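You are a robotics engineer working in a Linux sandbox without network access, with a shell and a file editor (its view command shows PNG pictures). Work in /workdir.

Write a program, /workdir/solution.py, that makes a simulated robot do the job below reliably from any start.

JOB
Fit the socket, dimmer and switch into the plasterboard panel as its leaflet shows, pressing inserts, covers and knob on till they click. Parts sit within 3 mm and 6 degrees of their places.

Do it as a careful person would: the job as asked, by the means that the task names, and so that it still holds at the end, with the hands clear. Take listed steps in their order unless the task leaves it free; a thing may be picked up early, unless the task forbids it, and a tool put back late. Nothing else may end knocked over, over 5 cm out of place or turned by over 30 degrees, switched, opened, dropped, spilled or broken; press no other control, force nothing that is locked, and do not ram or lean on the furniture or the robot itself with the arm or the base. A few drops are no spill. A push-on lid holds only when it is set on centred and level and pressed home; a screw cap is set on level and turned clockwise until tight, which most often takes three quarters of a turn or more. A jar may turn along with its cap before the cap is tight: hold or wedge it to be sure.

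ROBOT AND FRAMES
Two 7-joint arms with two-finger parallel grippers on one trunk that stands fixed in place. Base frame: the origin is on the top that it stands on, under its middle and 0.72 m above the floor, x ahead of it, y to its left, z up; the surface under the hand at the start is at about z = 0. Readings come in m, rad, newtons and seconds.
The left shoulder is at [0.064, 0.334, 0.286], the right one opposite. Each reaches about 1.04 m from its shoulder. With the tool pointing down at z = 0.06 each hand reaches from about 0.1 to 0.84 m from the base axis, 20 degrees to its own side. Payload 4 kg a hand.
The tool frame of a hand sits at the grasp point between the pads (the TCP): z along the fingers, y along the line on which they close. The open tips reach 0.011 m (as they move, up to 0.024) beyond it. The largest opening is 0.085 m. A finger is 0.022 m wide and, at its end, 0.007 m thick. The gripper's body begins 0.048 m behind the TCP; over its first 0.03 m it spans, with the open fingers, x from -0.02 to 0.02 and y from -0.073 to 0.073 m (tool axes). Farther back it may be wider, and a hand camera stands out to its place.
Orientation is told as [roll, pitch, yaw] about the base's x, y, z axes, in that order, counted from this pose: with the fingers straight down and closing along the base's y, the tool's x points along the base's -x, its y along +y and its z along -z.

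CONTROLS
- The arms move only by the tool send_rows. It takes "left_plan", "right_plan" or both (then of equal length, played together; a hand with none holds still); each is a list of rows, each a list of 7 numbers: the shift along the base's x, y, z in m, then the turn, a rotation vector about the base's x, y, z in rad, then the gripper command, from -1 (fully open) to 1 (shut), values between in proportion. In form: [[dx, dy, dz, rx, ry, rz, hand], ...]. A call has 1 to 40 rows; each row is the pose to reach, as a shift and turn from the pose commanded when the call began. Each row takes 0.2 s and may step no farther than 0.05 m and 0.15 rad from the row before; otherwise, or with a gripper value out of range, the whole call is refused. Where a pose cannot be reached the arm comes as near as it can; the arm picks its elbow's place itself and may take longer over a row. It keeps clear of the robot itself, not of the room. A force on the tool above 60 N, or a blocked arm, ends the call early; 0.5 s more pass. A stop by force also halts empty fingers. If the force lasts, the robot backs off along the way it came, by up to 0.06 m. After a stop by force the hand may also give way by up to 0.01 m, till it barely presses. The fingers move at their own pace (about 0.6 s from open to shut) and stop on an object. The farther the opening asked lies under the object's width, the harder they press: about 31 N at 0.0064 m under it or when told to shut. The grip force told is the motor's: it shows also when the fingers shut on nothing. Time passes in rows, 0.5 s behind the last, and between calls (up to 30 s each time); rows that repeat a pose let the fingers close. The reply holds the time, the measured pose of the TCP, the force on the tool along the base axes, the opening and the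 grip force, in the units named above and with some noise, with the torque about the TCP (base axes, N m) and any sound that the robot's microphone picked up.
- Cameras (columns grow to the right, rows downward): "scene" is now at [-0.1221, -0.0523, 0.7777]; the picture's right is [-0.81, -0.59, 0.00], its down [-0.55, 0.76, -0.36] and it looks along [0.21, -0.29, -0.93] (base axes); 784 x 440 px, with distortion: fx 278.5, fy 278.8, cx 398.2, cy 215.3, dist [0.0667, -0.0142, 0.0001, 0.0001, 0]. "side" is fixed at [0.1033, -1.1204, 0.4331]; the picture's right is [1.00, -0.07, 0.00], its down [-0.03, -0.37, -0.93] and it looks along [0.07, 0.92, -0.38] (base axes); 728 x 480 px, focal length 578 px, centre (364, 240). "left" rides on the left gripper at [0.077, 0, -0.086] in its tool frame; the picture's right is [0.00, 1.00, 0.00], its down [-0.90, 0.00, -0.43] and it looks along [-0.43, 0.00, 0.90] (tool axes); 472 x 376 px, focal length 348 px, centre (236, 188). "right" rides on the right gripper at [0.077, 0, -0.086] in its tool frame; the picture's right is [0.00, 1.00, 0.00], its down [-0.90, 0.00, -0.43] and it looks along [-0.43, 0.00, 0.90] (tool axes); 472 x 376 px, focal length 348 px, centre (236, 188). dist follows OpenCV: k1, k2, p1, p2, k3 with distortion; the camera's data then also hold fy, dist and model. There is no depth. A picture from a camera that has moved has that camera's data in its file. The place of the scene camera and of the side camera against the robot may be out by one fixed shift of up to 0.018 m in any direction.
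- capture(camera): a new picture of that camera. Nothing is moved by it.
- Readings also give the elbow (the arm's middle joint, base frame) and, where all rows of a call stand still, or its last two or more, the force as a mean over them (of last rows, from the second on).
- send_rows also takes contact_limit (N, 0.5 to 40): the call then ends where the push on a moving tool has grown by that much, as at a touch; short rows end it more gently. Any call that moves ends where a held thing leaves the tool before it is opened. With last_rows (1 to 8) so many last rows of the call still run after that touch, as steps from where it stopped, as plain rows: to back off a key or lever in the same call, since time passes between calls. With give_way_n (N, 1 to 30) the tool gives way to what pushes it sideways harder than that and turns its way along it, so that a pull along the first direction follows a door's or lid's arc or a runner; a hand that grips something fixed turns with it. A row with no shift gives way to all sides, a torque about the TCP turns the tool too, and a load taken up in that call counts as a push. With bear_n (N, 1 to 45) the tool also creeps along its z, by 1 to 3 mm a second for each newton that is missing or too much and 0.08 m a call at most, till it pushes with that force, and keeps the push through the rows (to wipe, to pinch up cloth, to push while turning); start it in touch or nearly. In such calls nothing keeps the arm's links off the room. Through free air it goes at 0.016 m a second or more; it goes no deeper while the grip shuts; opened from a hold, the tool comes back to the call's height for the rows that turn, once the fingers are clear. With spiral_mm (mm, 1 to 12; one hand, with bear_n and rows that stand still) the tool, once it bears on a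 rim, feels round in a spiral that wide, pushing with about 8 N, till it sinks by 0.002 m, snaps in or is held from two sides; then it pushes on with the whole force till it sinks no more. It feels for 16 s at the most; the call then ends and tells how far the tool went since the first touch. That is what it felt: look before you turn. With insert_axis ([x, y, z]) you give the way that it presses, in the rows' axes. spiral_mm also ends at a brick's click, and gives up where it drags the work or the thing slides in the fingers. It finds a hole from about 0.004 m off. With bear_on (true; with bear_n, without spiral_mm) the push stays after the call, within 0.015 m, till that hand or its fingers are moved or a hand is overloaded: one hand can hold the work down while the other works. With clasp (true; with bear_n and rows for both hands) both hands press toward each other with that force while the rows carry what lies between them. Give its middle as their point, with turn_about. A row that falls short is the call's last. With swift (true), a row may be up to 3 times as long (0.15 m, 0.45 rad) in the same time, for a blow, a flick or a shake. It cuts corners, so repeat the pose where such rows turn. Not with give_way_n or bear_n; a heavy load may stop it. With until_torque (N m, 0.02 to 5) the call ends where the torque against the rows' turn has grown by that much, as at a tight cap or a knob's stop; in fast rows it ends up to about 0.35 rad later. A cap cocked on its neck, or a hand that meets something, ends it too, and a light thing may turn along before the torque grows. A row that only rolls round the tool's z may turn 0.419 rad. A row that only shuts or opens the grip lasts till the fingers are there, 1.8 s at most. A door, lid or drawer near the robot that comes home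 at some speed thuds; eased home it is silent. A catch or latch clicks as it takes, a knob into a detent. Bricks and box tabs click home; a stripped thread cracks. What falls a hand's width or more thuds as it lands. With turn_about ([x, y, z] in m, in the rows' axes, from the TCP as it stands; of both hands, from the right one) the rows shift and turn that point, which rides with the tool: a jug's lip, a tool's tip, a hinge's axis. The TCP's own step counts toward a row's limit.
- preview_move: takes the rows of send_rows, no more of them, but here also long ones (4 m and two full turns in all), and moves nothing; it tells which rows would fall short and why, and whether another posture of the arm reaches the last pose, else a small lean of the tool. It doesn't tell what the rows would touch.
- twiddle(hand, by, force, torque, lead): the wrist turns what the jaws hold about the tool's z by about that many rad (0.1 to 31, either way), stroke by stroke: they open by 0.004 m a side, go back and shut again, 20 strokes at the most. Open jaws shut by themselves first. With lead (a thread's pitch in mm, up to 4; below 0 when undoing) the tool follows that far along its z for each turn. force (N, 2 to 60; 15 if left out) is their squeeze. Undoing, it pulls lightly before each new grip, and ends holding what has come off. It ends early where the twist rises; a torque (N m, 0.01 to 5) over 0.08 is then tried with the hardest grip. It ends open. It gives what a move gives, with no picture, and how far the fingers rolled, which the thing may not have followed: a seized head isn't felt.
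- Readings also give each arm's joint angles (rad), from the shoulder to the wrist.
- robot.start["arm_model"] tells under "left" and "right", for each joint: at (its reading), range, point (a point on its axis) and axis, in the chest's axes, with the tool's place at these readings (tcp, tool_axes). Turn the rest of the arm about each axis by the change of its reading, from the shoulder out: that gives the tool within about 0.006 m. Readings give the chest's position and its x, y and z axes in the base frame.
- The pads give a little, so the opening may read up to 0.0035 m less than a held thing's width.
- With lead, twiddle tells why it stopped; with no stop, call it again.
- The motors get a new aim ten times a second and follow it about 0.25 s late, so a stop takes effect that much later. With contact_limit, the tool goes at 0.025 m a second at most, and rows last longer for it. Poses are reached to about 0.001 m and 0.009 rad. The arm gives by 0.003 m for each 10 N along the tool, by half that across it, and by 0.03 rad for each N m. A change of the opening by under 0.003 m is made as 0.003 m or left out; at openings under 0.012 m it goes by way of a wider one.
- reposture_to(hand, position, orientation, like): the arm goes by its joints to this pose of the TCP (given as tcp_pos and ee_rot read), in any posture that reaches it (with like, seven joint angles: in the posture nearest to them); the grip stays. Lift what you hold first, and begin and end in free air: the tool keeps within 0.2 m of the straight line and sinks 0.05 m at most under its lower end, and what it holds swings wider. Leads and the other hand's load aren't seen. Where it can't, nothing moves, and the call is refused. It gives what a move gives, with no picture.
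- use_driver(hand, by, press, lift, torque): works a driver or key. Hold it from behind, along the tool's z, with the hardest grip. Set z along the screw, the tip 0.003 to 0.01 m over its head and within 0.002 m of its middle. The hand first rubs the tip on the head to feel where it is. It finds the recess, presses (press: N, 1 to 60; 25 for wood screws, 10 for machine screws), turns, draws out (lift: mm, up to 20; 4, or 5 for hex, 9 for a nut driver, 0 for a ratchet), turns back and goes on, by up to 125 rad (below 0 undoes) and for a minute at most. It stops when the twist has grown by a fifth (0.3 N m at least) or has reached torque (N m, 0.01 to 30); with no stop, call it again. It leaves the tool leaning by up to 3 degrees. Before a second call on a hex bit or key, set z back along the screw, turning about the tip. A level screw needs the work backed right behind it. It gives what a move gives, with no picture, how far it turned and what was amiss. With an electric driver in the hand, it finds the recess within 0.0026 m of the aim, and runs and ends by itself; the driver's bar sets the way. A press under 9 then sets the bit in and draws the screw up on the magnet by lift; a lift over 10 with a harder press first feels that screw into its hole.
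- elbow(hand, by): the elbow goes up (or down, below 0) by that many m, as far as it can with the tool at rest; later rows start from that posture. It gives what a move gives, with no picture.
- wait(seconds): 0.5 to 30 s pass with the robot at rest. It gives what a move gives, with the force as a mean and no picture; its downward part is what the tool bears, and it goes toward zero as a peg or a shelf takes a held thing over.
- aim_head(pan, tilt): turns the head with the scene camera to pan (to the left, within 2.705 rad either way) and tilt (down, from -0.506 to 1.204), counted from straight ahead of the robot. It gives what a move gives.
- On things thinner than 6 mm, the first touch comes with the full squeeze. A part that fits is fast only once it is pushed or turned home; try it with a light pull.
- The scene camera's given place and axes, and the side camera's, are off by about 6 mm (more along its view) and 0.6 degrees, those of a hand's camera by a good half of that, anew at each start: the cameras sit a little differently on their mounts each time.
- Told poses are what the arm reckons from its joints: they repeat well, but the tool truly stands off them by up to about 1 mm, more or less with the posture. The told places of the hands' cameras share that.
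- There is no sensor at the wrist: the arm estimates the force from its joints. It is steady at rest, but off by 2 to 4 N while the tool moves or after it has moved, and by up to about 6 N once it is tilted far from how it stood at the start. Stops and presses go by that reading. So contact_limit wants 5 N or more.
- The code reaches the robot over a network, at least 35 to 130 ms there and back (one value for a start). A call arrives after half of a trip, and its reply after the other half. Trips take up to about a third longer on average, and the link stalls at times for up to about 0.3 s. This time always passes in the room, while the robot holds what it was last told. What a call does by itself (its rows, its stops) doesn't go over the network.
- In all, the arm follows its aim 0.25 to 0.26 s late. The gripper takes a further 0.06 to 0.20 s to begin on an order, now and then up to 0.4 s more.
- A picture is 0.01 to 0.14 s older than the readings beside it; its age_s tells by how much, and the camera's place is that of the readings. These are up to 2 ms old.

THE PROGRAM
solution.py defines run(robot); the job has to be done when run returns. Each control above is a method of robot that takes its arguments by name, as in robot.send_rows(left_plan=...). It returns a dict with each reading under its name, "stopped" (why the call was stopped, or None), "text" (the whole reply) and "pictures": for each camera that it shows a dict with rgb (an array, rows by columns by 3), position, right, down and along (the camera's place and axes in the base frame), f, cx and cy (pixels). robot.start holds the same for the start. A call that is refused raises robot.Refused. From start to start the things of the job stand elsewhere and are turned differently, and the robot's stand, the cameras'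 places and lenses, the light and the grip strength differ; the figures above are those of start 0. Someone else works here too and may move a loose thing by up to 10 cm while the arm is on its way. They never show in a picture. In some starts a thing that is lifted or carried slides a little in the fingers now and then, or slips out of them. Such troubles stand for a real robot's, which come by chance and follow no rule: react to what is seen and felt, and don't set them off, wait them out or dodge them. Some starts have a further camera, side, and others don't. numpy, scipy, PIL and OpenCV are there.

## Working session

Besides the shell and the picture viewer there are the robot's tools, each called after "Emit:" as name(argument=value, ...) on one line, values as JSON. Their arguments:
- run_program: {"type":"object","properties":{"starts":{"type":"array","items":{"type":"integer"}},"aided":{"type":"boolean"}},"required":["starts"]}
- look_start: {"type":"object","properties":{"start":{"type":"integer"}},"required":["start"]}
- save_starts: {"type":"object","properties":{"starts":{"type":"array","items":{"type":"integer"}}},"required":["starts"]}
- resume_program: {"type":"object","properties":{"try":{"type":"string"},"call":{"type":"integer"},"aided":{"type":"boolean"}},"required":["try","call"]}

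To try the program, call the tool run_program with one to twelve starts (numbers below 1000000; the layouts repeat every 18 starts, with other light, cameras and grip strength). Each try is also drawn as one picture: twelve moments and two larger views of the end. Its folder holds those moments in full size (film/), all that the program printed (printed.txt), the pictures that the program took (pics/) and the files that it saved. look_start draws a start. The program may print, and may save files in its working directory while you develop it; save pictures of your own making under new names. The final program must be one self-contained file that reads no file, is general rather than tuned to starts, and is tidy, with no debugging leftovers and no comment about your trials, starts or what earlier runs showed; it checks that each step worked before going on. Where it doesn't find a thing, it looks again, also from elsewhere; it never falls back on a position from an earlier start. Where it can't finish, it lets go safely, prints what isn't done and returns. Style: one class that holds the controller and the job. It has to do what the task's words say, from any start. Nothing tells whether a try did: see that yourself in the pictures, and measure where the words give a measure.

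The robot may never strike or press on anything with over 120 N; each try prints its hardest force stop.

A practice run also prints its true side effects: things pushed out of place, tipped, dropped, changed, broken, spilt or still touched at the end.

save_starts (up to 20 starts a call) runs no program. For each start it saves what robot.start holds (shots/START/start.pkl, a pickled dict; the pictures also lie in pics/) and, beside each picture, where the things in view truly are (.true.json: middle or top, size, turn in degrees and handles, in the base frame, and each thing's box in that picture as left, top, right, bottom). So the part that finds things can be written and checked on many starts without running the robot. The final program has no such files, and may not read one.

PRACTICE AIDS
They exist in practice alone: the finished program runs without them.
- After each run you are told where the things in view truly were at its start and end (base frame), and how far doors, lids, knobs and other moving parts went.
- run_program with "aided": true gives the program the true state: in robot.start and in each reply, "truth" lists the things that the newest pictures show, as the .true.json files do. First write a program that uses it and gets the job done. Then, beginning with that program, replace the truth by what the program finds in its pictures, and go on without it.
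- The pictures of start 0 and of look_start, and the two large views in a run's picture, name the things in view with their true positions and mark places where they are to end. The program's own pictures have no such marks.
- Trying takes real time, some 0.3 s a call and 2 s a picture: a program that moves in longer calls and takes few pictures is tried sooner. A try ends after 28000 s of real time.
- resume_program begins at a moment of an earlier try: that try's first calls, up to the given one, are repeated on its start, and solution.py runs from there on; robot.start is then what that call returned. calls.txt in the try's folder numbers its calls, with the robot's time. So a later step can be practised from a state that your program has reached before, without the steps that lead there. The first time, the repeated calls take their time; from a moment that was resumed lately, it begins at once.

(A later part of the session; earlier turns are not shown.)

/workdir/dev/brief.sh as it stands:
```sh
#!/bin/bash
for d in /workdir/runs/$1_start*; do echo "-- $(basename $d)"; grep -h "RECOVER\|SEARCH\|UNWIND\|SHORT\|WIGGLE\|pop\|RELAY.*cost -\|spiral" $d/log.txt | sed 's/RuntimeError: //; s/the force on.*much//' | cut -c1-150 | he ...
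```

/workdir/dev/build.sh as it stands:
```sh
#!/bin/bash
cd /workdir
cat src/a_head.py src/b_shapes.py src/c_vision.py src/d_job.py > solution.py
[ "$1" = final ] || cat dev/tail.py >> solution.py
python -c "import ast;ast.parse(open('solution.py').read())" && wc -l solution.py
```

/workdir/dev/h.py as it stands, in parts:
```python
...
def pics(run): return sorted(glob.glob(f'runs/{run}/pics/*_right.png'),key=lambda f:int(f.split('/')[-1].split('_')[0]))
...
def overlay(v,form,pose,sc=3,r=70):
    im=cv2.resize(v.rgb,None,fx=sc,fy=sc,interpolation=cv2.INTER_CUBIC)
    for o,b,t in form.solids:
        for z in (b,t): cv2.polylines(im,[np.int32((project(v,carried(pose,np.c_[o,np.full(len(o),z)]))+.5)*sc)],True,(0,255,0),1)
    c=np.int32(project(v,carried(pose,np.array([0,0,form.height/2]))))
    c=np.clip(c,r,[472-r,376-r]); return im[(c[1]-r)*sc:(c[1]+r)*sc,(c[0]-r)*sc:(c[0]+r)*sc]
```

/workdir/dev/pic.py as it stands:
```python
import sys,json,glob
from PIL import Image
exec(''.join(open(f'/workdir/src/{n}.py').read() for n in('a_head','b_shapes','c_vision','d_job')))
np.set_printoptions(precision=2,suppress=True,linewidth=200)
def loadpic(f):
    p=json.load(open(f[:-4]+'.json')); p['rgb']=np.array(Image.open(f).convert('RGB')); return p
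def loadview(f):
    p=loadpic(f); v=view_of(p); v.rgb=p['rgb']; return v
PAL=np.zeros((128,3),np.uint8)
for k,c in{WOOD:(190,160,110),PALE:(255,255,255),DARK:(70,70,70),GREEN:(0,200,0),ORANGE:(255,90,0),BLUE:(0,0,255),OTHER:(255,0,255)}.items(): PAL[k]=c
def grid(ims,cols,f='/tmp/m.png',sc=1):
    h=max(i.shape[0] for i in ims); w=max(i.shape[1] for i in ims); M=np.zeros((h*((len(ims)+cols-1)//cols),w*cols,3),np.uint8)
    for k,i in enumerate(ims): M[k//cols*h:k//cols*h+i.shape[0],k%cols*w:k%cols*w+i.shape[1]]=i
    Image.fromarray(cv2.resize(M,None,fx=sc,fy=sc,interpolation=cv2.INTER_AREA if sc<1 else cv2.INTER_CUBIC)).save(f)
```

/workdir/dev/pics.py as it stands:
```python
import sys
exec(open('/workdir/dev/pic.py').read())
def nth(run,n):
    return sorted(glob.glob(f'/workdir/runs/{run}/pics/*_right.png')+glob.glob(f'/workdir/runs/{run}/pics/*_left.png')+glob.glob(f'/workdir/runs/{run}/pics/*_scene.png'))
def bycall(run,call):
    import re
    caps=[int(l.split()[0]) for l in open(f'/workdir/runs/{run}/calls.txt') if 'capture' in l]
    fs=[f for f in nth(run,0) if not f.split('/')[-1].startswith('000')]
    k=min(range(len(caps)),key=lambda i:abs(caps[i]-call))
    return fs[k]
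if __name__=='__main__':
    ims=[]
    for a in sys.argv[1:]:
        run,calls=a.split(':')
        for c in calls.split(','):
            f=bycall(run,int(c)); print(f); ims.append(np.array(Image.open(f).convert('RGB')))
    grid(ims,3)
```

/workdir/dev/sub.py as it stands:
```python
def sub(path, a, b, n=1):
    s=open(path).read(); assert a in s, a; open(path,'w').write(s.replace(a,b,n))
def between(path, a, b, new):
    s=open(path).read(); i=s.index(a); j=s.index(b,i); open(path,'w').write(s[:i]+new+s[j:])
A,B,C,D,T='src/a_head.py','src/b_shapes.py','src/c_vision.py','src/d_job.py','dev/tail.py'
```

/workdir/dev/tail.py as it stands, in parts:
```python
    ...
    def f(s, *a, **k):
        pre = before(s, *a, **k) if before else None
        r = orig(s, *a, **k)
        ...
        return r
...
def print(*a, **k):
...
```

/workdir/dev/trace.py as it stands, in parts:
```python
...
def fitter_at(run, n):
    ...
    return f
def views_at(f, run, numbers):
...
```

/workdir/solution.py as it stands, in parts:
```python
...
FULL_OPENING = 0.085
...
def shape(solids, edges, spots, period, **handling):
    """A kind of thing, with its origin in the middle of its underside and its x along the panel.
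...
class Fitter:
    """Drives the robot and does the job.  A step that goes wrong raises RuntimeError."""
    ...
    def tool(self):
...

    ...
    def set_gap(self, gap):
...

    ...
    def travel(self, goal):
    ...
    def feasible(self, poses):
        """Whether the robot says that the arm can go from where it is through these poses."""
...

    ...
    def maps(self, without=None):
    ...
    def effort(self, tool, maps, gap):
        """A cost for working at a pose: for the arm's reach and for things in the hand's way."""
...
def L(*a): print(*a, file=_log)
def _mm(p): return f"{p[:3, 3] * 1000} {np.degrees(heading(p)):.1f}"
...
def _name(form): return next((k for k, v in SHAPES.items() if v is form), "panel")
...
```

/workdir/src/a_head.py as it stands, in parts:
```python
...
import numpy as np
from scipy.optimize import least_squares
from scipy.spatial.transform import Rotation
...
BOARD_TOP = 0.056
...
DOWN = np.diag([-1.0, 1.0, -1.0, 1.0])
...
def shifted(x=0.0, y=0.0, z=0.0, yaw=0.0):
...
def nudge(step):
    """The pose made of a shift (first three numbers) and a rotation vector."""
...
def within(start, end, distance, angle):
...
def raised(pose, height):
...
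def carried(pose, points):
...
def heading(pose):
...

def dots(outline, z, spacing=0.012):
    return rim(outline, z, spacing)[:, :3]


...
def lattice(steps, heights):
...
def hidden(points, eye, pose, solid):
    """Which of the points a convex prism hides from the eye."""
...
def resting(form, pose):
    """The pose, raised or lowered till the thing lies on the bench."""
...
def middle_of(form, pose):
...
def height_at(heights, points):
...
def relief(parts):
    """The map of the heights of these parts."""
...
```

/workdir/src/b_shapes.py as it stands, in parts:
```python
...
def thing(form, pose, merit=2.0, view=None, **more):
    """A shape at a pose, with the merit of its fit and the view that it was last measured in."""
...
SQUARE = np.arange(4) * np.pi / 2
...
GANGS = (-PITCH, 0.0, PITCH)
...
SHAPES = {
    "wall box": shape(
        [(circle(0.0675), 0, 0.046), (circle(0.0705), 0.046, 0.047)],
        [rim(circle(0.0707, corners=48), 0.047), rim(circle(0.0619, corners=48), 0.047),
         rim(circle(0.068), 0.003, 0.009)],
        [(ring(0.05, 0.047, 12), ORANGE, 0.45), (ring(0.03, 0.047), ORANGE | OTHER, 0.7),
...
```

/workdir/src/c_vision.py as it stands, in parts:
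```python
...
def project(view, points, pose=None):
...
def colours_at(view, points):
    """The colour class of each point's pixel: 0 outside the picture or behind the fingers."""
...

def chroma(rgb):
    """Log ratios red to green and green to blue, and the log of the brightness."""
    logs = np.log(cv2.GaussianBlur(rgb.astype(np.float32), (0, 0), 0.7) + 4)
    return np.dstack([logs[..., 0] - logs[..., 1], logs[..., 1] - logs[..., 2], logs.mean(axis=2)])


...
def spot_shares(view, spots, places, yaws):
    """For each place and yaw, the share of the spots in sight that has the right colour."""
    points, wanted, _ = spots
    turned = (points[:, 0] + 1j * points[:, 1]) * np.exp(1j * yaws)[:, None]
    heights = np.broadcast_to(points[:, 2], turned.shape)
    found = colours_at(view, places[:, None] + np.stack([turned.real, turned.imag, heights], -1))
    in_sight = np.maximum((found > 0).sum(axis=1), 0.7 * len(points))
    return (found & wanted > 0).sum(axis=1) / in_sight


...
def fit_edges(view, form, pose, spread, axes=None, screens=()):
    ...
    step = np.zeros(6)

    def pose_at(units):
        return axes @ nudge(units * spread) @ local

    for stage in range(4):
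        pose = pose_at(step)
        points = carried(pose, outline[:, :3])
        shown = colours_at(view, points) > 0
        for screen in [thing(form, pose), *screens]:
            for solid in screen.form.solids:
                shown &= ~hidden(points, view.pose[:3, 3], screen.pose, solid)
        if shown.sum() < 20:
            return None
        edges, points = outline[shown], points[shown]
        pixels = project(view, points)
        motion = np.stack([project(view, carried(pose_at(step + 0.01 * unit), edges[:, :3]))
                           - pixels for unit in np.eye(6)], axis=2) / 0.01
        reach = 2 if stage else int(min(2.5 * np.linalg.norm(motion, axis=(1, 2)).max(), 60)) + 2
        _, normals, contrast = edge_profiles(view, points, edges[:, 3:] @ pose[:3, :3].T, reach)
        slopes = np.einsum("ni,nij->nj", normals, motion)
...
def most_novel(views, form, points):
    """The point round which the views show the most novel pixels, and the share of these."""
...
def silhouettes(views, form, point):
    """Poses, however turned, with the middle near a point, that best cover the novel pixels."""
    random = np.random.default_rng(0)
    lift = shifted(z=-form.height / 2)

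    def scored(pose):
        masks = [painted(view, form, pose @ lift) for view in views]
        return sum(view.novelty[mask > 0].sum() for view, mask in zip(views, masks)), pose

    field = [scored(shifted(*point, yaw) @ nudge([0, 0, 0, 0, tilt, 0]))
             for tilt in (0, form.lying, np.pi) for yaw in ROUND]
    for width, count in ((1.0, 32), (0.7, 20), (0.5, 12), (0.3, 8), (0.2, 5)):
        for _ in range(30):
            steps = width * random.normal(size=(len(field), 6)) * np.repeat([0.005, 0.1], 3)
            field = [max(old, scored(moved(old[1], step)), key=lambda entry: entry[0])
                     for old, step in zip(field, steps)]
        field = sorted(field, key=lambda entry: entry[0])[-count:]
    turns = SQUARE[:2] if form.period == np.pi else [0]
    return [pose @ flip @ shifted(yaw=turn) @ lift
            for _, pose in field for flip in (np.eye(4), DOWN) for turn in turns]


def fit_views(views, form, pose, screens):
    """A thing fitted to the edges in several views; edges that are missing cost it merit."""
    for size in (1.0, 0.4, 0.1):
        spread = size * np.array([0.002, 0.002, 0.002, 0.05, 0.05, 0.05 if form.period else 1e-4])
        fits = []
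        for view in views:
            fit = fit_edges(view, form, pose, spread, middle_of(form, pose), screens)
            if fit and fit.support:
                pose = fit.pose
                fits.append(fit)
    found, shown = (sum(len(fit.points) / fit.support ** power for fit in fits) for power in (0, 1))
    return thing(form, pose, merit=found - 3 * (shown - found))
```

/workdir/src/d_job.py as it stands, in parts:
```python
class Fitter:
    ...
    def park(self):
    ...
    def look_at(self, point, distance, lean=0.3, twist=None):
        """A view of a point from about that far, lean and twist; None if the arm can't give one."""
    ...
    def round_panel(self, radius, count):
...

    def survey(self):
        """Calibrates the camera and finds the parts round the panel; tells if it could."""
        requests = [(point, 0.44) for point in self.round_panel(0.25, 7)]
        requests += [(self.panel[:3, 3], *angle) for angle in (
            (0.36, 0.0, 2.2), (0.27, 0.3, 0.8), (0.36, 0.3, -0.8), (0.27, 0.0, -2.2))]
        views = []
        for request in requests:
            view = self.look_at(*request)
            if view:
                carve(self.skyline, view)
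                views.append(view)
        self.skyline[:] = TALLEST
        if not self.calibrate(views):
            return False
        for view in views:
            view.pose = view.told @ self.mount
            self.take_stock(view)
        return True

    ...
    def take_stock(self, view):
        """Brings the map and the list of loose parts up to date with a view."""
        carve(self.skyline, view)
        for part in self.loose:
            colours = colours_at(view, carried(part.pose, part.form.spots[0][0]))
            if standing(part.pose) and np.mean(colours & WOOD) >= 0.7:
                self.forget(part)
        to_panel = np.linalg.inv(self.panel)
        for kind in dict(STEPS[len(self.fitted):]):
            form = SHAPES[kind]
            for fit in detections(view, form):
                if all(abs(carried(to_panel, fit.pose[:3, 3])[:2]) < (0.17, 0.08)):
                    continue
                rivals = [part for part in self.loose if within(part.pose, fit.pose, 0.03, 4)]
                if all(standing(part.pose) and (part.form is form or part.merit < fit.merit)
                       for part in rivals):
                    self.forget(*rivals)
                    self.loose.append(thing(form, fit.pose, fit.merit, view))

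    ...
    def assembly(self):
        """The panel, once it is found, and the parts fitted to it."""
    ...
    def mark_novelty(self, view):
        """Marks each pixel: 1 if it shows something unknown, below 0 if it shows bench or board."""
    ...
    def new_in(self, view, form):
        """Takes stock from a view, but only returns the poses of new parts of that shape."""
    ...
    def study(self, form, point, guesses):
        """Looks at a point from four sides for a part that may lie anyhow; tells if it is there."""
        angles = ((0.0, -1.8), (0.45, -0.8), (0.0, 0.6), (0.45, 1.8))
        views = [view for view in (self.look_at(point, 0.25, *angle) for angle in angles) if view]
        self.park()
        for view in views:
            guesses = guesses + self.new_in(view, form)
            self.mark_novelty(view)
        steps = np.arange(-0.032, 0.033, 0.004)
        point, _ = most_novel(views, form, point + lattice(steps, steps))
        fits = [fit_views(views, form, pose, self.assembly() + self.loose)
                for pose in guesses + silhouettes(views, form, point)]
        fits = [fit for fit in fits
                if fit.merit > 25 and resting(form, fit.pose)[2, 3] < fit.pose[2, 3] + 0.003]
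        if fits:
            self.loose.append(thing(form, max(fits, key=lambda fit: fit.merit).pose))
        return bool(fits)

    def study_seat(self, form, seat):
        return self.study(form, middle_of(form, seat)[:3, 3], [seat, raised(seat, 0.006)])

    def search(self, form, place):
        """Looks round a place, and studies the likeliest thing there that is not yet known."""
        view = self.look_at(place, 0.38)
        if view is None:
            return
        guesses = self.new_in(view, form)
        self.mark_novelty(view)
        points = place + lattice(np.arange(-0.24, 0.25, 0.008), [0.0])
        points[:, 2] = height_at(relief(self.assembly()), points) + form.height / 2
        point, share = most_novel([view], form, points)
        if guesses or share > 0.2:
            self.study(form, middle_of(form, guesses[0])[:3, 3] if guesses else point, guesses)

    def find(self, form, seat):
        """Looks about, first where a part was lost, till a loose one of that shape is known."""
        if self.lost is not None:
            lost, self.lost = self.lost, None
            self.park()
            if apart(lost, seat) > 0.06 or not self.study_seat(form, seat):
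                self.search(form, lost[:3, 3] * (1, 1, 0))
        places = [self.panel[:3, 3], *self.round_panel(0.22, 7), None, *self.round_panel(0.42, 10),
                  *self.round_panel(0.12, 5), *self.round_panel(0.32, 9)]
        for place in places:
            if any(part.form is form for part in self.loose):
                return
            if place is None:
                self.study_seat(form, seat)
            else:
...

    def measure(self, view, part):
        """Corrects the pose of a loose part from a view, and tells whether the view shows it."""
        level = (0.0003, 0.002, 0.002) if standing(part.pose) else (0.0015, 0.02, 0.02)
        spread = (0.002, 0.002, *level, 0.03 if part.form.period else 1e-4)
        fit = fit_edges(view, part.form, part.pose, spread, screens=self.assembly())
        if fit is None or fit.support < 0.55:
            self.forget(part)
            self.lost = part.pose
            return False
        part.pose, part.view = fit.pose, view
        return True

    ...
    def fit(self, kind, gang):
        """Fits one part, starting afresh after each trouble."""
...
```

```bash
cd /workdir; python - <<'EOF'
exec(open('dev/sub.py').read())
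sub(C,'''def fit_views(views, form, pose, screens):''','''def novel_edges(view, known):
    """The edges that known things do not account for, as complex numbers at twice their angle."""
    across, down = (cv2.Sobel(view.image, -1, *order) for order in ((1, 0), (0, 1)))
    field = ((down - 1j * across) ** 2).sum(axis=2)
    mask = np.uint8(view.colours == 0)
    for part in known:
        points, tangents = carried(part.pose, part.form.edges[:, :3]), part.form.edges[:, 3:]
        half = 0.0025 * tangents @ part.pose[:3, :3].T
        lines = project(view, np.stack([points - half, points + half], axis=1))
        cv2.polylines(mask, np.int32(np.rint(lines)), False, 1, 3)
    return np.where(mask, 0, field / (abs(field) + 600))


def tracings(views, form, point, known):
    """Poses, roughly face up or down and near a point, that best follow the novel edges."""
    random = np.random.default_rng(0)
    lift = shifted(z=-form.height / 2)
    edges = form.edges[::len(form.edges) // 36]
    ends = carried(lift, edges[:, :3]) + np.multiply.outer([0, 0.001], edges[:, 3:])
    fields = [novel_edges(view, known) for view in views]
    tries = random.uniform(-1, 1, (50000, 6)) * (0.07, 0.07, 0.02, 0.35, 0.35, np.pi)
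    for blur, count in ((4, 600), (3, 300), (2, 150), (1.5, 60), (1, 30), (1, 3)):
        turns = Rotation.from_euler("XYZ", tries[:, 3:]).as_matrix()
        points = np.einsum("nij,ekj->enki", turns, ends) + (point + tries[:, None, :3])
        merits = np.zeros(len(tries))
        for view, field in zip(views, fields):
            blurred = gaussian_filter(field, blur)
            start, end = project(view, points) @ (1, 1j)
            rows, columns = (np.rint(part).astype(int).clip(0, size - 1)
                             for part, size in zip((start.imag, start.real), field.shape))
            along = (end - start) / (abs(end - start) + 1e-9)
            merits += (blurred[rows, columns] / along ** 2).real.mean(axis=1)
        best = np.argsort(-merits)[:count]
        tries, turns = tries[best], turns[best]
        steps = blur * random.normal(size=(30, count, 6)) * np.repeat([0.0006, 0.02], 3)
        kept, tries = tries, np.vstack([tries, *(tries + steps)])
    poses = []
    for step, turn in zip(kept, turns):
        pose = shifted(*(point + step[:3])); pose[:3, :3] = turn
        poses.append(pose @ lift)
    return poses


def fit_views(views, form, pose, screens):''')
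sub(A,'from scipy.optimize','from scipy.ndimage import gaussian_filter\nfrom scipy.optimize')
EOF
cat > /tmp/a.py <<'EOF'
exec(open('/workdir/dev/trace.py').read())
exec(open('/workdir/dev/pics.py').read().split("if __name__")[0].split("\n",2)[2])
run='046_start117'; f=fitter_at(run,8); form=SHAPES['dimmer cover']
nums=[int(bycall(run,c).split('/')[-1][:3]) for c in (288,291,294,297)]; print(nums)
views=views_at(f,run,nums)
t=time.time(); poses=tracings(views,form,np.array([.2599,-.2802,.075]),f.assembly()+f.loose); print(time.time()-t)
fits=[fit_views(views,form,p,f.assembly()+f.loose) for p in poses]
for p,q in zip(poses,fits): print(p[:3,3]*1000,np.degrees(heading(p)),np.arccos(p[2,2]),q.merit,q.pose[:3,3]*1000,np.arccos(q.pose[2,2]))
ims=[overlay(v,form,fits[0].pose,r=78) for v in views]
for v in views:
    e=novel_edges(v,f.assembly()+f.loose); ims.append(np.uint8(np.dstack([abs(e)*255]*3)))
grid(ims,4,sc=0.8)
EOF
python /tmp/a.py
```

```text
[326, 330, 333, 336]
5.771366834640503
[ 263.76 -296.48   72.75] 89.35349195086464 0.08873487909199307 286.0 [ 263.74 -296.16   71.62] 0.12119658250512132
[ 263.82 -296.01   72.31] 178.18399619087245 0.11501339614471669 274.0 [ 263.76 -296.15   71.62] 0.12153805355069514
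[ 266.68 -295.13   74.54] 92.61537778841037 0.20769840798094194 286.0 [ 263.75 -296.17   71.57] 0.12065933331986431
```

View /tmp/m.png

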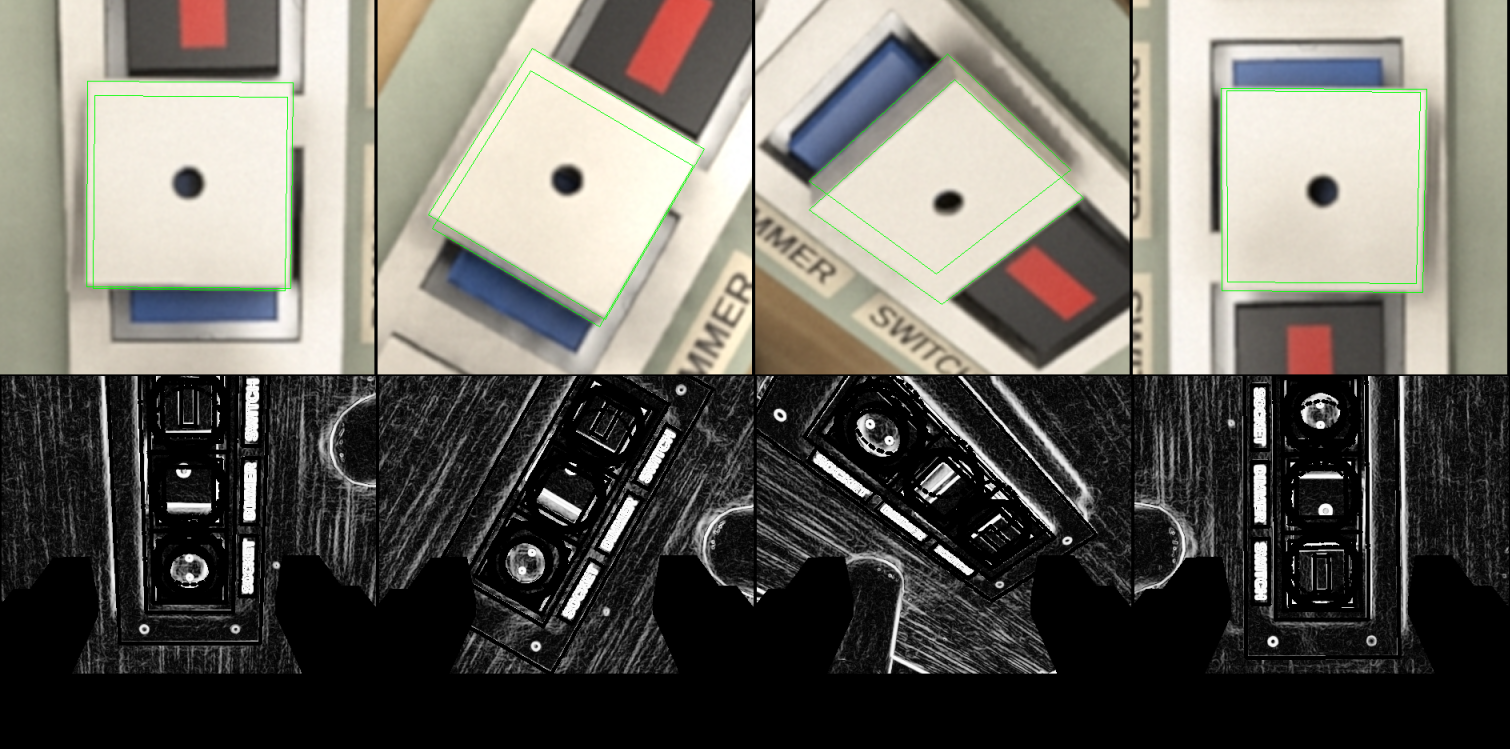

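```bash
cd /workdir; python - <<'EOF'
exec(open('dev/sub.py').read())
between(C,'def novel_edges(view, known):','def fit_views(views, form, pose, screens):','''def novel_edges(view, known):
    """The edges that known things do not account for, as complex numbers at twice their angle."""
    across, down = (cv2.Sobel(view.image, -1, *order) for order in ((1, 0), (0, 1)))
    field = ((down - 1j * across) ** 2).sum(axis=2)
    mask = np.uint8(view.colours == 0)
    for part in known:
        edges = part.form.edges[in_sight(view, carried(part.pose, part.form.edges[:, :3]), known)]
        lines = project(view, carried(part.pose, strokes(edges, 0.005)))
        cv2.polylines(mask, np.int32(np.rint(lines)), False, 1, 2)
    return np.where(mask, 0, field / (abs(field) + 600))


def tracings(views, form, point, known):
    """Poses, nearly level and with the middle near a point, that best follow the novel edges."""
    random = np.random.default_rng(0)
    lines = strokes(form.edges[::len(form.edges) // 36], 0.001) - (0, 0, form.height / 2)
    fields = [novel_edges(view, known) for view in views]
    tries = random.uniform(-1, 1, (50000, 6)) * (0.07, 0.07, 0.02, 0.35, 0.35, np.pi)
    for blur, count in ((4, 600), (3, 300), (2, 150), (1.5, 60), (1, 30), (1, 4)):
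        turns = Rotation.from_euler("XYZ", tries[:, 3:])
        points = np.einsum("nij,kej->enki", turns.as_matrix(), lines) + tries[:, None, :3] + point
        merits = np.zeros(len(tries))
        for view, field in zip(views, fields):
            start, end = project(view, points) @ (1, 1j)
            along = map_coordinates(gaussian_filter(field, blur), [start.imag, start.real], order=0)
            merits += (along * np.exp(-2j * np.angle(end - start))).real.mean(axis=1)
        best = np.argsort(-merits)[:count]
        poses = [nudge([*point + tries[i, :3], *turns[i].as_rotvec()]) for i in best[:4]]
        steps = blur * random.normal(size=(30, count, 6)) * np.repeat([0.0006, 0.02], 3)
        tries = np.vstack([tries[best], *(tries[best] + steps)])
    return poses


''')
sub(A,'from scipy.ndimage import gaussian_filter\n','from scipy.ndimage import gaussian_filter, map_coordinates\n')
sub(A,'''def dots(outline''','''def strokes(edges, length):
    """For points with tangents, the two ends of a short line through each."""
    return edges[:, None, :3] + edges[:, None, 3:] * [[-length / 2], [length / 2]]


def dots(outline''')
sub(C,'''def chroma(rgb):''','''def in_sight(view, points, screens):
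    """Which of the points are in the picture and not hidden by these things."""
    shown = colours_at(view, points) > 0
    for screen in screens:
        for solid in screen.form.solids:
            shown &= ~hidden(points, view.pose[:3, 3], screen.pose, solid)
    return shown


def chroma(rgb):''')
sub(C,'''        shown = colours_at(view, points) > 0
        for screen in [thing(form, pose), *screens]:
            for solid in screen.form.solids:
                shown &= ~hidden(points, view.pose[:3, 3], screen.pose, solid)
''','''        shown = in_sight(view, points, [thing(form, pose), *screens])
''')
sub(C,'''    in_sight = np.maximum((found > 0).sum(axis=1), 0.7 * len(points))
    return (found & wanted > 0).sum(axis=1) / in_sight''','''    shown = np.maximum((found > 0).sum(axis=1), 0.7 * len(points))
    return (found & wanted > 0).sum(axis=1) / shown''')
sub(C,'''    turns = SQUARE[:2] if form.period == np.pi else [0]
    return [pose @ flip @ shifted(yaw=turn) @ lift
            for _, pose in field for flip in (np.eye(4), DOWN) for turn in turns]
''','''    return [pose for _, pose in field]
''')
sub(C,'''    """Poses, however turned, with the middle near a point, that best cover the novel pixels."""
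''','''    """Poses of a thing's middle, near a point and however turned, that cover the novel pixels."""
''')
sub(C,'''    """Poses, nearly level and with the middle near a point, that best follow the novel edges."""
''','''    """Poses of a thing's middle, near a point and nearly level, that follow the novel edges."""
''')
sub(C,'''def fit_views(views, form, pose, screens):''','''def lookalikes(form, middles):
    """The poses of a thing that has about the same outline as with its middle at one of these."""
    turns = SQUARE[:2] if form.period == np.pi else [0]
    return [middle @ flip @ shifted(z=-form.height / 2, yaw=turn)
            for middle in middles for flip in (np.eye(4), DOWN) for turn in turns]


def fit_views(views, form, pose, screens):''')
between(D,'''        steps = np.arange(-0.032, 0.033, 0.004)''','''    def measure(self, view, part):''','''        steps = np.arange(-0.032, 0.033, 0.004)
        likeliest, _ = most_novel(views, form, point + lattice(steps, steps))
        known = self.assembly() + self.loose
        middles = silhouettes(views, form, likeliest) + tracings(views, form, point, known)
        similar = [part for part in self.fitted + self.loose if part.form.home == form.home]
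        fits = [fit_views(views, form, pose, known) for pose in guesses + lookalikes(form, middles)]
        fits = [fit for fit in fits
                if fit.merit > 25 and resting(form, fit.pose)[2, 3] < fit.pose[2, 3] + 0.003
                and not any(within(middle_of(form, fit.pose), middle_of(form, part.pose), 0.01, 4)
                            for part in similar)]
        if fits:
            self.loose.append(thing(form, max(fits, key=lambda fit: fit.merit).pose))
        return bool(fits)

    def search(self, form, seat, place):
        """Studies a place if it is on the panel, then the likeliest unknown thing round it."""
        above = place + (0, 0, BOARD_TOP + 0.01 + form.height / 2)
        if self.on_panel(place) and self.study(form, above, [seat, raised(seat, 0.006)]):
            return
        view = self.look_at(place, 0.38)
        if view is None:
            return
        guesses = self.new_in(view, form)
        self.mark_novelty(view)
        points = place + lattice(np.arange(-0.24, 0.25, 0.008), [0.0])
        points[:, 2] = height_at(relief(self.assembly()), points) + form.height / 2
        point, share = most_novel([view], form, points)
        if guesses or share > 0.2:
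            self.study(form, middle_of(form, guesses[0])[:3, 3] if guesses else point, guesses)

    def find(self, form, seat):
        """Looks about, first where a part was lost, till a loose one of that shape is known."""
        if self.lost is not None:
            lost, self.lost = self.lost, None
            self.park()
            self.search(form, seat, lost[:3, 3] * (1, 1, 0))
        gangs = carried(self.panel, np.outer(GANGS, (1, 0, 0)))
        for place in [*self.round_panel(0.22, 7), *gangs, *self.round_panel(0.42, 10),
                      *self.round_panel(0.12, 5), *self.round_panel(0.32, 9)]:
            if any(part.form is form for part in self.loose):
                return
            self.search(form, seat, place)
        raise LookupError("a part was not found")

''')
sub(D,'''        to_panel = np.linalg.inv(self.panel)
''','')
sub(D,'''                if all(abs(carried(to_panel, fit.pose[:3, 3])[:2]) < (0.17, 0.08)):''','''                if self.on_panel(fit.pose[:3, 3]):''')
sub(D,'''    def survey(self):''','''    def on_panel(self, place):
        return all(abs(carried(np.linalg.inv(self.panel), place)[:2]) < (0.17, 0.08))

    def survey(self):''')
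EOF
cat > /tmp/a.py <<'EOF'
exec(open('/workdir/dev/trace.py').read())
run='046_start117'; f=fitter_at(run,8)
views=views_at(f,run,[326,330,333,336]); known=f.assembly()+f.loose
for name in ('knob','switch rocker','dimmer cover'):
    form=SHAPES[name]
    t=time.time(); poses=lookalikes(form,tracings(views,form,np.array([.2599,-.2802,.073]),known)); print(name,time.time()-t)
    fits=[fit_views(views,form,p,known) for p in poses]
    for p,q in zip(poses,fits): print(p[:3,3]*1000,np.degrees(heading(p)).round(),np.arccos(p[2,2]).round(2),q.merit,q.pose[:3,3]*1000,np.arccos(q.pose[2,2]).round(2))
ims=[overlay(v,form,fits[0].pose,r=78) for v in views]
for v in views:
    e=novel_edges(v,known); ims.append(np.uint8(np.dstack([abs(e)*255]*3)))
grid(ims,4,sc=0.8)
EOF
python /tmp/a.py
```

```text
knob 9.088632345199585
[ 262.99 -210.41   46.95] 123.0 0.26 0 [ 262.99 -210.41   46.95] 0.26
[ 260.35 -207.19   62.4 ] 123.0 2.88 0 [ 260.35 -207.19   62.4 ] 2.88
[ 263.21 -210.55   46.18] 124.0 0.29 0 [ 263.21 -210.55   46.18] 0.29
[ 260.22 -207.02   61.49] 124.0 2.85 0 [ 260.22 -207.02   61.49] 2.85
[ 262.95 -210.24   46.23] 120.0 0.25 0 [ 262.95 -210.24   46.23] 0.25
[ 260.38 -207.25   61.74] 120.0 2.89 0 [ 260.38 -207.25   61.74] 2.89
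[ 262.59 -210.59   46.06] 117.0 0.27 0 [ 262.59 -210.59   46.06] 0.27
[ 260.53 -206.9    61.49] 117.0 2.87 0 [ 260.53 -206.9    61.49] 2.87
switch rocker 7.4095213413238525
[ 263.69 -295.75   70.69] -180.0 0.15 -120.0 [ 263.78 -296.13   71.81] 0.12
[ 263.69 -295.75   70.69] -90.0 0.15 -124.0 [ 263.77 -296.12   71.81] 0.12
[ 264.2  -297.79   84.53] -180.0 2.99 -438.0 [ 263.69 -297.85   85.67] 3.02
[ 264.2  -297.79   84.53] 90.0 2.99 -438.0 [ 263.69 -297.85   85.66] 3.02
[ 263.99 -296.06   70.91] -90.0 0.17 -114.0 [ 263.74 -296.12   71.81] 0.12
[ 263.99 -296.06   70.91] 0.0 0.17 -128.0 [ 263.8  -296.12   71.85] 0.12
[ 263.89 -298.38   84.71] -90.0 2.97 -442.0 [ 263.68 -297.85   85.58] 3.02
[ 263.89 -298.38   84.71] -180.0 2.97 -438.0 [ 263.69 -297.85   85.67] 3.02
[ 263.39 -295.88   70.65] -90.0 0.15 -112.0 [ 263.76 -296.12   71.84] 0.12
[ 263.39 -295.88   70.65] -1.0 0.15 -128.0 [ 263.78 -296.13   71.8 ] 0.12
[ 264.09 -297.92   84.48] -90.0 2.99 -434.0 [ 263.68 -297.85   85.53] 3.02
[ 264.09 -297.92   84.48] 179.0 2.99 -438.0 [ 263.69 -297.85   85.61] 3.02
[ 263.94 -296.21   72.69] -90.0 0.09 -124.0 [ 263.76 -296.12   71.8 ] 0.12
[ 263.94 -296.21   72.69] -0.0 0.09 -128.0 [ 263.8  -296.12   71.82] 0.12
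[ 264.02 -297.49   86.63] -90.0 3.05 -434.0 [ 263.68 -297.85   85.53] 3.02
[ 264.02 -297.49   86.63] 180.0 3.05 -438.0 [ 263.69 -297.85   85.66] 3.02
dimmer cover 6.654408693313599
[ 264.   -296.04   72.16] 179.0 0.12 290.0 [ 263.75 -296.17   71.59] 0.12
[ 263.91 -297.76   86.05] 179.0 3.02 -438.0 [ 263.68 -297.85   85.67] 3.02
[ 264.12 -295.65   71.72] 179.0 0.15 302.0 [ 263.75 -296.16   71.6 ] 0.12
[ 263.98 -297.75   85.56] 179.0 2.99 -438.0 [ 263.69 -297.85   85.66] 3.02
[ 263.79 -296.31   72.06] -180.0 0.11 290.0 [ 263.75 -296.16   71.61] 0.12
[ 263.65 -297.84   85.98] -180.0 3.03 -442.0 [ 263.69 -297.85   85.58] 3.02
[ 263.86 -295.96   70.71] 179.0 0.15 298.0 [ 263.75 -296.17   71.6 ] 0.12
[ 263.96 -298.     84.56] 179.0 3.0 -438.0 [ 263.69 -297.85   85.66] 3.02
```

View /tmp/m.png

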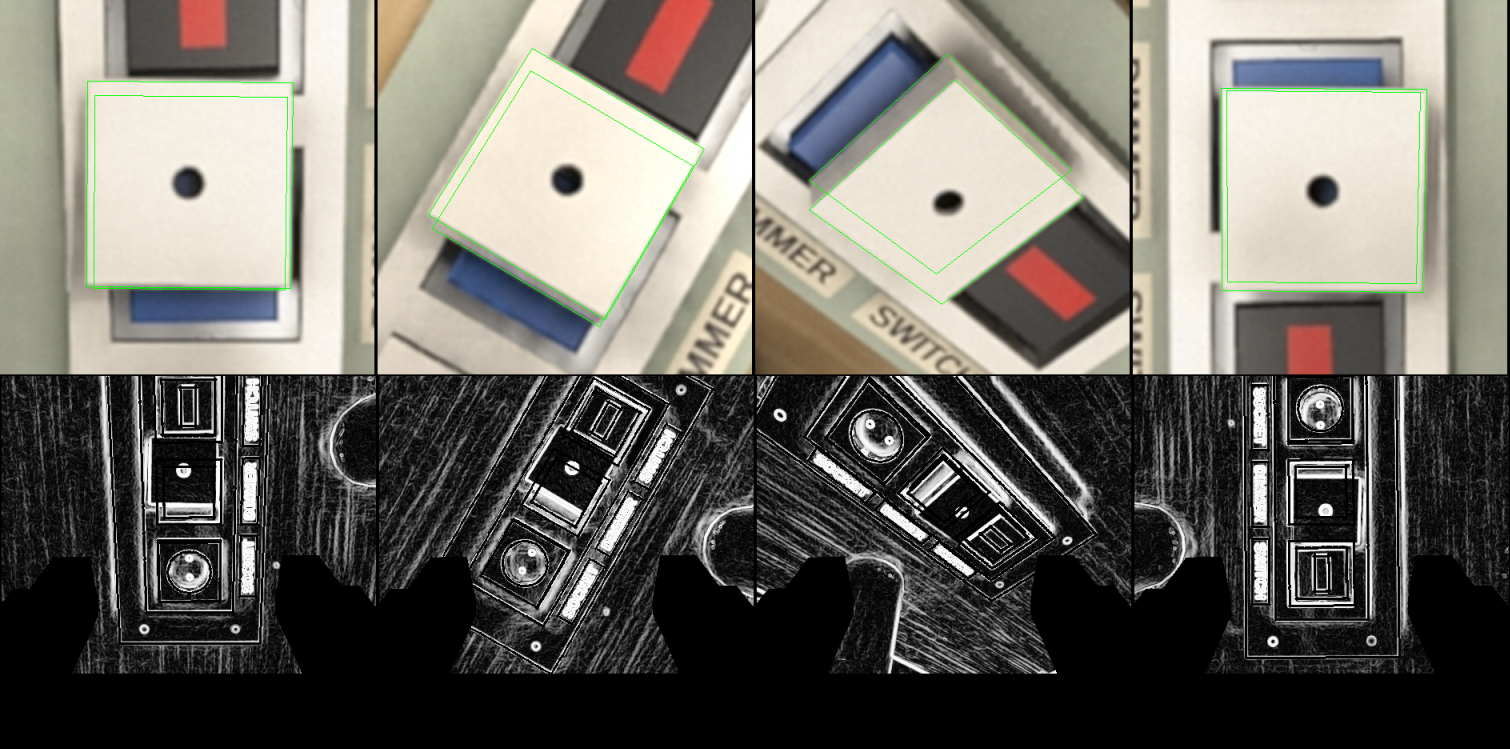

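```bash
cd /workdir; python - <<'EOF'
exec(open('dev/sub.py').read())
sub(C,'False, 1, 2)','False, 1, 3)')
between(C,'''    tries = random.uniform(-1, 1, (50000, 6))''','def lookalikes(form, middles):','''    tries = random.uniform(-1, 1, (1, 50000, 6)) * (0.07, 0.07, 0.02, 0.35, 0.35, np.pi)
    for blur, count in ((4, 600), (4, 300), (3, 150), (2, 60), (1.5, 30), (1, 12), (1, 6)):
        flat = tries.reshape(-1, 6)
        turns = Rotation.from_euler("XYZ", flat[:, 3:]).as_matrix()
        points = np.einsum("nij,kej->enki", turns, lines) + flat[:, None, :3] + point
        merits = np.zeros(tries.shape[:2])
        for view, field in zip(views, fields):
            start, end = project(view, points) @ (1, 1j)
            found = map_coordinates(gaussian_filter(field, blur), [start.imag, start.real], order=0)
            merits.flat += (found * np.exp(-2j * np.angle(end - start))).real.mean(axis=1)
        kept = np.argsort(-merits.max(axis=0))[:count]
        best = tries[merits.argmax(axis=0)[kept], kept]
        steps = blur * random.normal(size=(30, count, 6)) * np.repeat([0.0005, 0.02], 3)
        tries = np.vstack([best[None], best + steps])
    return [nudge([*point + step[:3], *Rotation.from_euler("XYZ", step[3:]).as_rotvec()])
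            for step in best]


''')
EOF
sed -i 's/for p,q in zip(poses,fits): print/for p,q in list(zip(poses,fits))[::2*(1+(form.period>2))]: print/' /tmp/a.py; python /tmp/a.py
cat > dev/drops2.py <<'EOF'

_sight = Fitter.sight
_dropped = set()
def _drop(s, seat):
    n = len(s.fitted)
    if n in _dropped or n not in DROPS:
        return _sight(s, seat)
    _dropped.add(n)
    rng = np.random.default_rng(int(abs(s.panel[0, 3]) * 1e5) + n + SEED)
    for _ in range(30):
        r, a = rng.uniform(*RADII), rng.uniform(0, 7)
        pose = shifted(r * np.cos(a), r * np.sin(a)) @ raised(seat @ shifted(yaw=rng.uniform(-.5, .5)), s.held.form.entry + 0.02) @ np.linalg.inv(s.held.pose)
        if s.on_panel(pose[:3, 3]) and s.effort(pose, s.maps(), 0.085) < 1 and s.feasible([pose]): break
    s.travel(pose)
    L("  DROP", _name(s.held.form), _mm(s.tool() @ s.held.pose), "off", (np.linalg.inv(seat) @ s.tool() @ s.held.pose)[:3, 3] * 1000)
    s.held, s.lost = None, s.aim
    s.set_gap(FULL_OPENING)
    raise RuntimeError("dropped on purpose")
Fitter.sight = _drop
EOF
sed -i 's/RECOVER\\|/DROP\\|RECOVER\\|/' dev/brief.sh
dev/build.sh; echo 'DROPS, RADII, SEED = (7,8,9,10), (0.004,0.06), 0' >> solution.py; cat dev/drops2.py >> solution.py
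```

```text
knob 9.485780715942383
[ 263.49 -209.49   45.34] 89.0 0.3 0 [ 263.49 -209.49   45.34] 0.3
[ 261.49 -209.02   45.22] 169.0 0.16 0 [ 261.49 -209.02   45.22] 0.16
[ 263.92 -209.71   44.55] 68.0 0.35 0 [ 263.92 -209.71   44.55] 0.35
[ 261.44 -210.29   46.06] 5.0 0.24 0 [ 261.44 -210.29   46.06] 0.24
[ 261.61 -209.1    45.62] 60.0 0.19 0 [ 261.61 -209.1    45.62] 0.19
[ 261.27 -208.63   45.23] 1.0 0.13 0 [ 261.27 -208.63   45.23] 0.13
switch rocker 8.097550630569458
[ 264.19 -295.75   71.47] -90.0 0.16 -124.0 [ 263.76 -296.12   71.8 ] 0.12
[ 263.75 -296.     71.16] 90.0 0.13 -116.0 [ 263.76 -296.12   71.78] 0.12
[ 264.38 -295.59   72.11] 88.0 0.13 -108.0 [ 263.77 -296.13   71.8 ] 0.12
[ 263.82 -295.48   72.9 ] -91.0 0.16 -116.0 [ 263.76 -296.12   71.79] 0.12
[ 263.86 -296.45   70.57] -0.0 0.11 -128.0 [ 263.79 -296.13   71.8 ] 0.12
[ 264.1  -295.81   73.41] -90.0 0.14 -128.0 [ 263.76 -296.13   71.8 ] 0.12
dimmer cover 5.994234085083008
[ 264.34 -296.26   72.12] 90.0 0.12 298.0 [ 263.75 -296.16   71.61] 0.12
[ 263.53 -296.27   71.65] 180.0 0.12 302.0 [ 263.75 -296.16   71.6 ] 0.12
[ 263.27 -295.86   71.68] 90.0 0.17 290.0 [ 263.75 -296.16   71.61] 0.12
[ 263.86 -296.26   71.79] -90.0 0.11 254.0 [ 263.75 -296.14   71.64] 0.12
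[ 265.17 -295.99   72.3 ] -0.0 0.16 294.0 [ 263.76 -296.16   71.61] 0.12
[ 263.99 -295.09   71.57] 89.0 0.17 290.0 [ 263.75 -296.16   71.61] 0.12
1690 solution.py
```

Emit:
run_program(starts=[117,118,120,121])

```text
start 117: the program ran to its end; ended at 8838 s after 3121 calls; force stops 0; side effects: none; picture: runs/047_start117/film.png
truly, at the start (base frame, m): wall box middle [0.149, -0.064, 0.024], turned -121.0 degrees; wall box middle [0.277, -0.059, 0.024], turned -111.0 degrees; wall box middle [0.413, -0.004, 0.024], turned -113.0 degrees; triple frame middle [0.436, -0.275, 0.006], turned -106.0 degrees; socket insert middle [0.516, -0.481, 0.02], turned -106.0 degrees; dimmer insert middle [0.148, -0.511, 0.028], turned -119.0 degrees; switch insert middle [0.315, -0.532, 0.02], turned -101.0 degrees; socket cover middle [0.113, 0.061, 0.007], turned -119.0 degrees; dimmer cover middle [0.168, -0.633, 0.007], turned -102.0 degrees; switch rocker middle [0.31, 0.039, 0.007], turned -98.0 degrees; dimmer knob middle [0.371, -0.652, 0.008], turned -104.0 degrees; panel leaflet middle [0.629, -0.173, 0.133], turned -89.0 degrees; worn stator middle [0.34, 0.155, 0.05], turned -90.0 degrees; wing nut middle [0.43, 0.17, 0.012], turned -120.0 degrees; new stator middle [0.24, 0.16, 0.05], turned -90.0 degrees
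truly, at the end (base frame, m): wall box middle [0.26, -0.28, 0.034], turned -89.0 degrees; wall box middle [0.26, -0.209, 0.034], turned -92.0 degrees; wall box middle [0.26, -0.351, 0.034], turned -92.0 degrees; triple frame middle [0.26, -0.28, 0.062], turned -90.0 degrees; socket insert middle [0.26, -0.209, 0.05], turned -90.0 degrees; dimmer insert middle [0.26, -0.28, 0.057], turned -90.0 degrees; switch insert middle [0.26, -0.351, 0.05], turned -90.0 degrees; socket cover middle [0.26, -0.209, 0.066], turned -90.0 degrees; dimmer cover middle [0.26, -0.28, 0.066], turned -180.0 degrees; switch rocker middle [0.26, -0.351, 0.066], turned -90.0 degrees; dimmer knob middle [0.251, -0.281, 0.089], turned -131.0 degrees; scrap tray middle [0.275, 0.545, 0.018], turned -90.0 degrees; outlet flange middle [0.405, 0.375, 0.027], turned -87.0 degrees; pump leaflet middle [0.649, 0.335, 0.133], turned -90.0 degrees; wing nut middle [0.43, 0.245, 0.012], turned -70.0 degrees
wall box: it was not between the fingers
socket insert: it slipped out of the fingers
socket cover: dropped on purpose
dimmer cover: dropped on purpose
switch rocker: dropped on purpose
knob: dropped on purpose
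knob: it was not between the fingers
knob: something is in the way
knob: the fingers did not close on it
knob: it was not where it had been seen
knob: something is in the way
knob: it was not between the fingers
knob: it was not between the fingers
knob: it was not seen in its place
a part was not found
Not fitted: knob

start 118: the program ran to its end; ended at 10638 s after 3576 calls; force stops 0; side effects: none; picture: runs/047_start118/film.png
truly, at the start (base frame, m): wall box middle [0.122, -0.024, 0.024], turned -74.0 degrees; wall box middle [0.247, -0.057, 0.024], turned -79.0 degrees; wall box middle [0.405, -0.066, 0.024], turned -58.0 degrees; triple frame middle [0.406, -0.356, 0.006], turned -81.0 degrees; socket insert middle [0.458, -0.546, 0.02], turned -100.0 degrees; dimmer insert middle [0.144, -0.468, 0.028], turned -67.0 degrees; switch insert middle [0.246, -0.526, 0.02], turned -94.0 degrees; socket cover middle [0.224, 0.072, 0.007], turned -108.0 degrees; dimmer cover middle [0.32, -0.649, 0.007], turned -95.0 degrees; switch rocker middle [0.361, 0.033, 0.007], turned -75.0 degrees; dimmer knob middle [0.366, -0.534, 0.008], turned -121.0 degrees; panel leaflet middle [0.596, -0.15, 0.133], turned -85.0 degrees; worn stator middle [0.34, 0.155, 0.05], turned -90.0 degrees; wing nut middle [0.43, 0.17, 0.012], turned -120.0 degrees; new stator middle [0.24, 0.16, 0.05], turned -90.0 degrees
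truly, at the end (base frame, m): wall box middle [0.26, -0.351, 0.034], turned -90.0 degrees; wall box middle [0.26, -0.209, 0.034], turned -92.0 degrees; wall box middle [0.26, -0.28, 0.034], turned -91.0 degrees; triple frame middle [0.26, -0.28, 0.062], turned -90.0 degrees; socket insert middle [0.26, -0.209, 0.05], turned -90.0 degrees; dimmer insert middle [0.26, -0.28, 0.057], turned -89.0 degrees; switch insert middle [0.26, -0.351, 0.05], turned -90.0 degrees; socket cover middle [0.26, -0.209, 0.066], turned -90.0 degrees; dimmer cover middle [0.26, -0.28, 0.066], turned -90.0 degrees; switch rocker middle [0.26, -0.351, 0.066], turned -90.0 degrees; dimmer knob middle [0.379, -0.147, 0.008], turned -82.0 degrees; scrap tray middle [0.275, 0.545, 0.018], turned -90.0 degrees; outlet flange middle [0.405, 0.375, 0.027], turned -87.0 degrees; pump leaflet middle [0.649, 0.335, 0.133], turned -90.0 degrees; wing nut middle [0.43, 0.245, 0.012], turned -70.0 degrees
wall box: it was not between the fingers
socket cover: dropped on purpose
dimmer cover: dropped on purpose
switch rocker: dropped on purpose
knob: dropped on purpose
knob: it did not go in
knob: it did not go in
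knob: it did not go in
knob: it was not between the fingers
knob: it was not between the fingers
knob: something is in the way
knob: it did not go in
knob: the arm did not get there
knob: it was not between the fingers
knob: something is in the way
knob: it was not where it had been seen
knob: it was not where it had been seen
knob: it was not where it had been seen
knob: it was not between the fingers
knob: it was not where it had been seen
knob: it was not between the fingers
knob: it was not where it had been seen
knob: it was not where it had been seen
knob: it was not where it had been seen
knob: given up
Not fitted: knob

start 120: the program ran to its end; ended at 1618 s after 754 calls; force stops 0; side effects: none; picture: runs/047_start120/film.png
truly, at the start (base frame, m): wall box middle [0.143, -0.103, 0.024], turned -122.0 degrees; wall box middle [0.308, -0.041, 0.024], turned -112.0 degrees; wall box middle [0.431, -0.083, 0.024], turned -92.0 degrees; triple frame middle [0.406, -0.264, 0.006], turned -82.0 degrees; socket insert middle [0.43, -0.489, 0.02], turned -112.0 degrees; dimmer insert middle [0.143, -0.494, 0.028], turned -87.0 degrees; switch insert middle [0.301, -0.52, 0.02], turned -99.0 degrees; socket cover middle [0.144, 0.073, 0.007], turned -118.0 degrees; dimmer cover middle [0.134, -0.617, 0.007], turned -97.0 degrees; switch rocker middle [0.413, 0.039, 0.007], turned -83.0 degrees; dimmer knob middle [0.312, -0.652, 0.008], turned -84.0 degrees; panel leaflet middle [0.613, -0.261, 0.133], turned -95.0 degrees; worn stator middle [0.34, 0.155, 0.05], turned -90.0 degrees; wing nut middle [0.43, 0.17, 0.012], turned -120.0 degrees; new stator middle [0.24, 0.16, 0.05], turned -90.0 degrees
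truly, at the end (base frame, m): wall box middle [0.261, -0.28, 0.034], turned -90.0 degrees; wall box middle [0.26, -0.208, 0.034], turned -93.0 degrees; triple frame middle [0.26, -0.28, 0.062], turned -90.0 degrees; socket insert middle [0.26, -0.209, 0.05], turned -90.0 degrees; dimmer insert middle [0.26, -0.28, 0.057], turned -89.0 degrees; switch insert middle [0.26, -0.351, 0.05], turned -90.0 degrees; socket cover middle [0.26, -0.209, 0.066], turned -90.0 degrees; dimmer cover middle [0.26, -0.28, 0.066], turned -90.0 degrees; switch rocker middle [0.26, -0.351, 0.066], turned -90.0 degrees; dimmer knob middle [0.26, -0.28, 0.082], turned 33.0 degrees; scrap tray middle [0.275, 0.545, 0.018], turned -90.0 degrees; outlet flange middle [0.405, 0.375, 0.027], turned -87.0 degrees; pump leaflet middle [0.649, 0.335, 0.133], turned -90.0 degrees; wing nut middle [0.43, 0.245, 0.012], turned -70.0 degrees; panel leaflet middle [0.613, -0.261, 0.133], turned -95.0 degrees
dimmer insert: it is not home
socket cover: dropped on purpose
dimmer cover: dropped on purpose
switch rocker: dropped on purpose
knob: dropped on purpose

start 121: the program ran to its end; ended at 1069 s after 605 calls; force stops 0; side effects: none; picture: runs/047_start121/film.png
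truly, at the start (base frame, m): wall box middle [0.174, -0.035, 0.024], turned -103.0 degrees; wall box middle [0.329, -0.036, 0.024], turned -92.0 degrees; wall box middle [0.452, -0.008, 0.024], turned -72.0 degrees; triple frame middle [0.375, -0.276, 0.006], turned -89.0 degrees; socket insert middle [0.407, -0.552, 0.02], turned -95.0 degrees; dimmer insert middle [0.151, -0.443, 0.028], turned -70.0 degrees; switch insert middle [0.258, -0.514, 0.02], turned -102.0 degrees; socket cover middle [0.189, 0.074, 0.007], turned -80.0 degrees; dimmer cover middle [0.144, -0.633, 0.007], turned -65.0 degrees; switch rocker middle [0.356, 0.069, 0.007], turned -61.0 degrees; dimmer knob middle [0.342, -0.63, 0.008], turned -82.0 degrees; panel leaflet middle [0.6, -0.317, 0.133], turned -95.0 degrees; worn stator middle [0.34, 0.155, 0.05], turned -90.0 degrees; wing nut middle [0.43, 0.17, 0.012], turned -120.0 degrees; new stator middle [0.24, 0.16, 0.05], turned -90.0 degrees
truly, at the end (base frame, m): wall box middle [0.26, -0.351, 0.034], turned -90.0 degrees; wall box middle [0.26, -0.28, 0.034], turned -89.0 degrees; wall box middle [0.26, -0.209, 0.034], turned -90.0 degrees; triple frame middle [0.26, -0.28, 0.062], turned -90.0 degrees; socket insert middle [0.26, -0.209, 0.05], turned -90.0 degrees; dimmer insert middle [0.26, -0.28, 0.057], turned -89.0 degrees; switch insert middle [0.26, -0.351, 0.05], turned -90.0 degrees; socket cover middle [0.26, -0.209, 0.066], turned -180.0 degrees; dimmer cover middle [0.26, -0.28, 0.066], turned -90.0 degrees; switch rocker middle [0.26, -0.351, 0.066], turned 91.0 degrees; dimmer knob middle [0.26, -0.28, 0.082], turned -29.0 degrees; scrap tray middle [0.275, 0.545, 0.018], turned -90.0 degrees; outlet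 flange middle [0.405, 0.375, 0.027], turned -87.0 degrees; panel leaflet middle [0.6, -0.317, 0.133], turned -95.0 degrees; pump leaflet middle [0.649, 0.335, 0.133], turned -90.0 degrees; wing nut middle [0.43, 0.245, 0.012], turned -70.0 degrees
wall box: it was not between the fingers
socket cover: dropped on purpose
dimmer cover: dropped on purpose
switch rocker: dropped on purpose
knob: dropped on purpose
```

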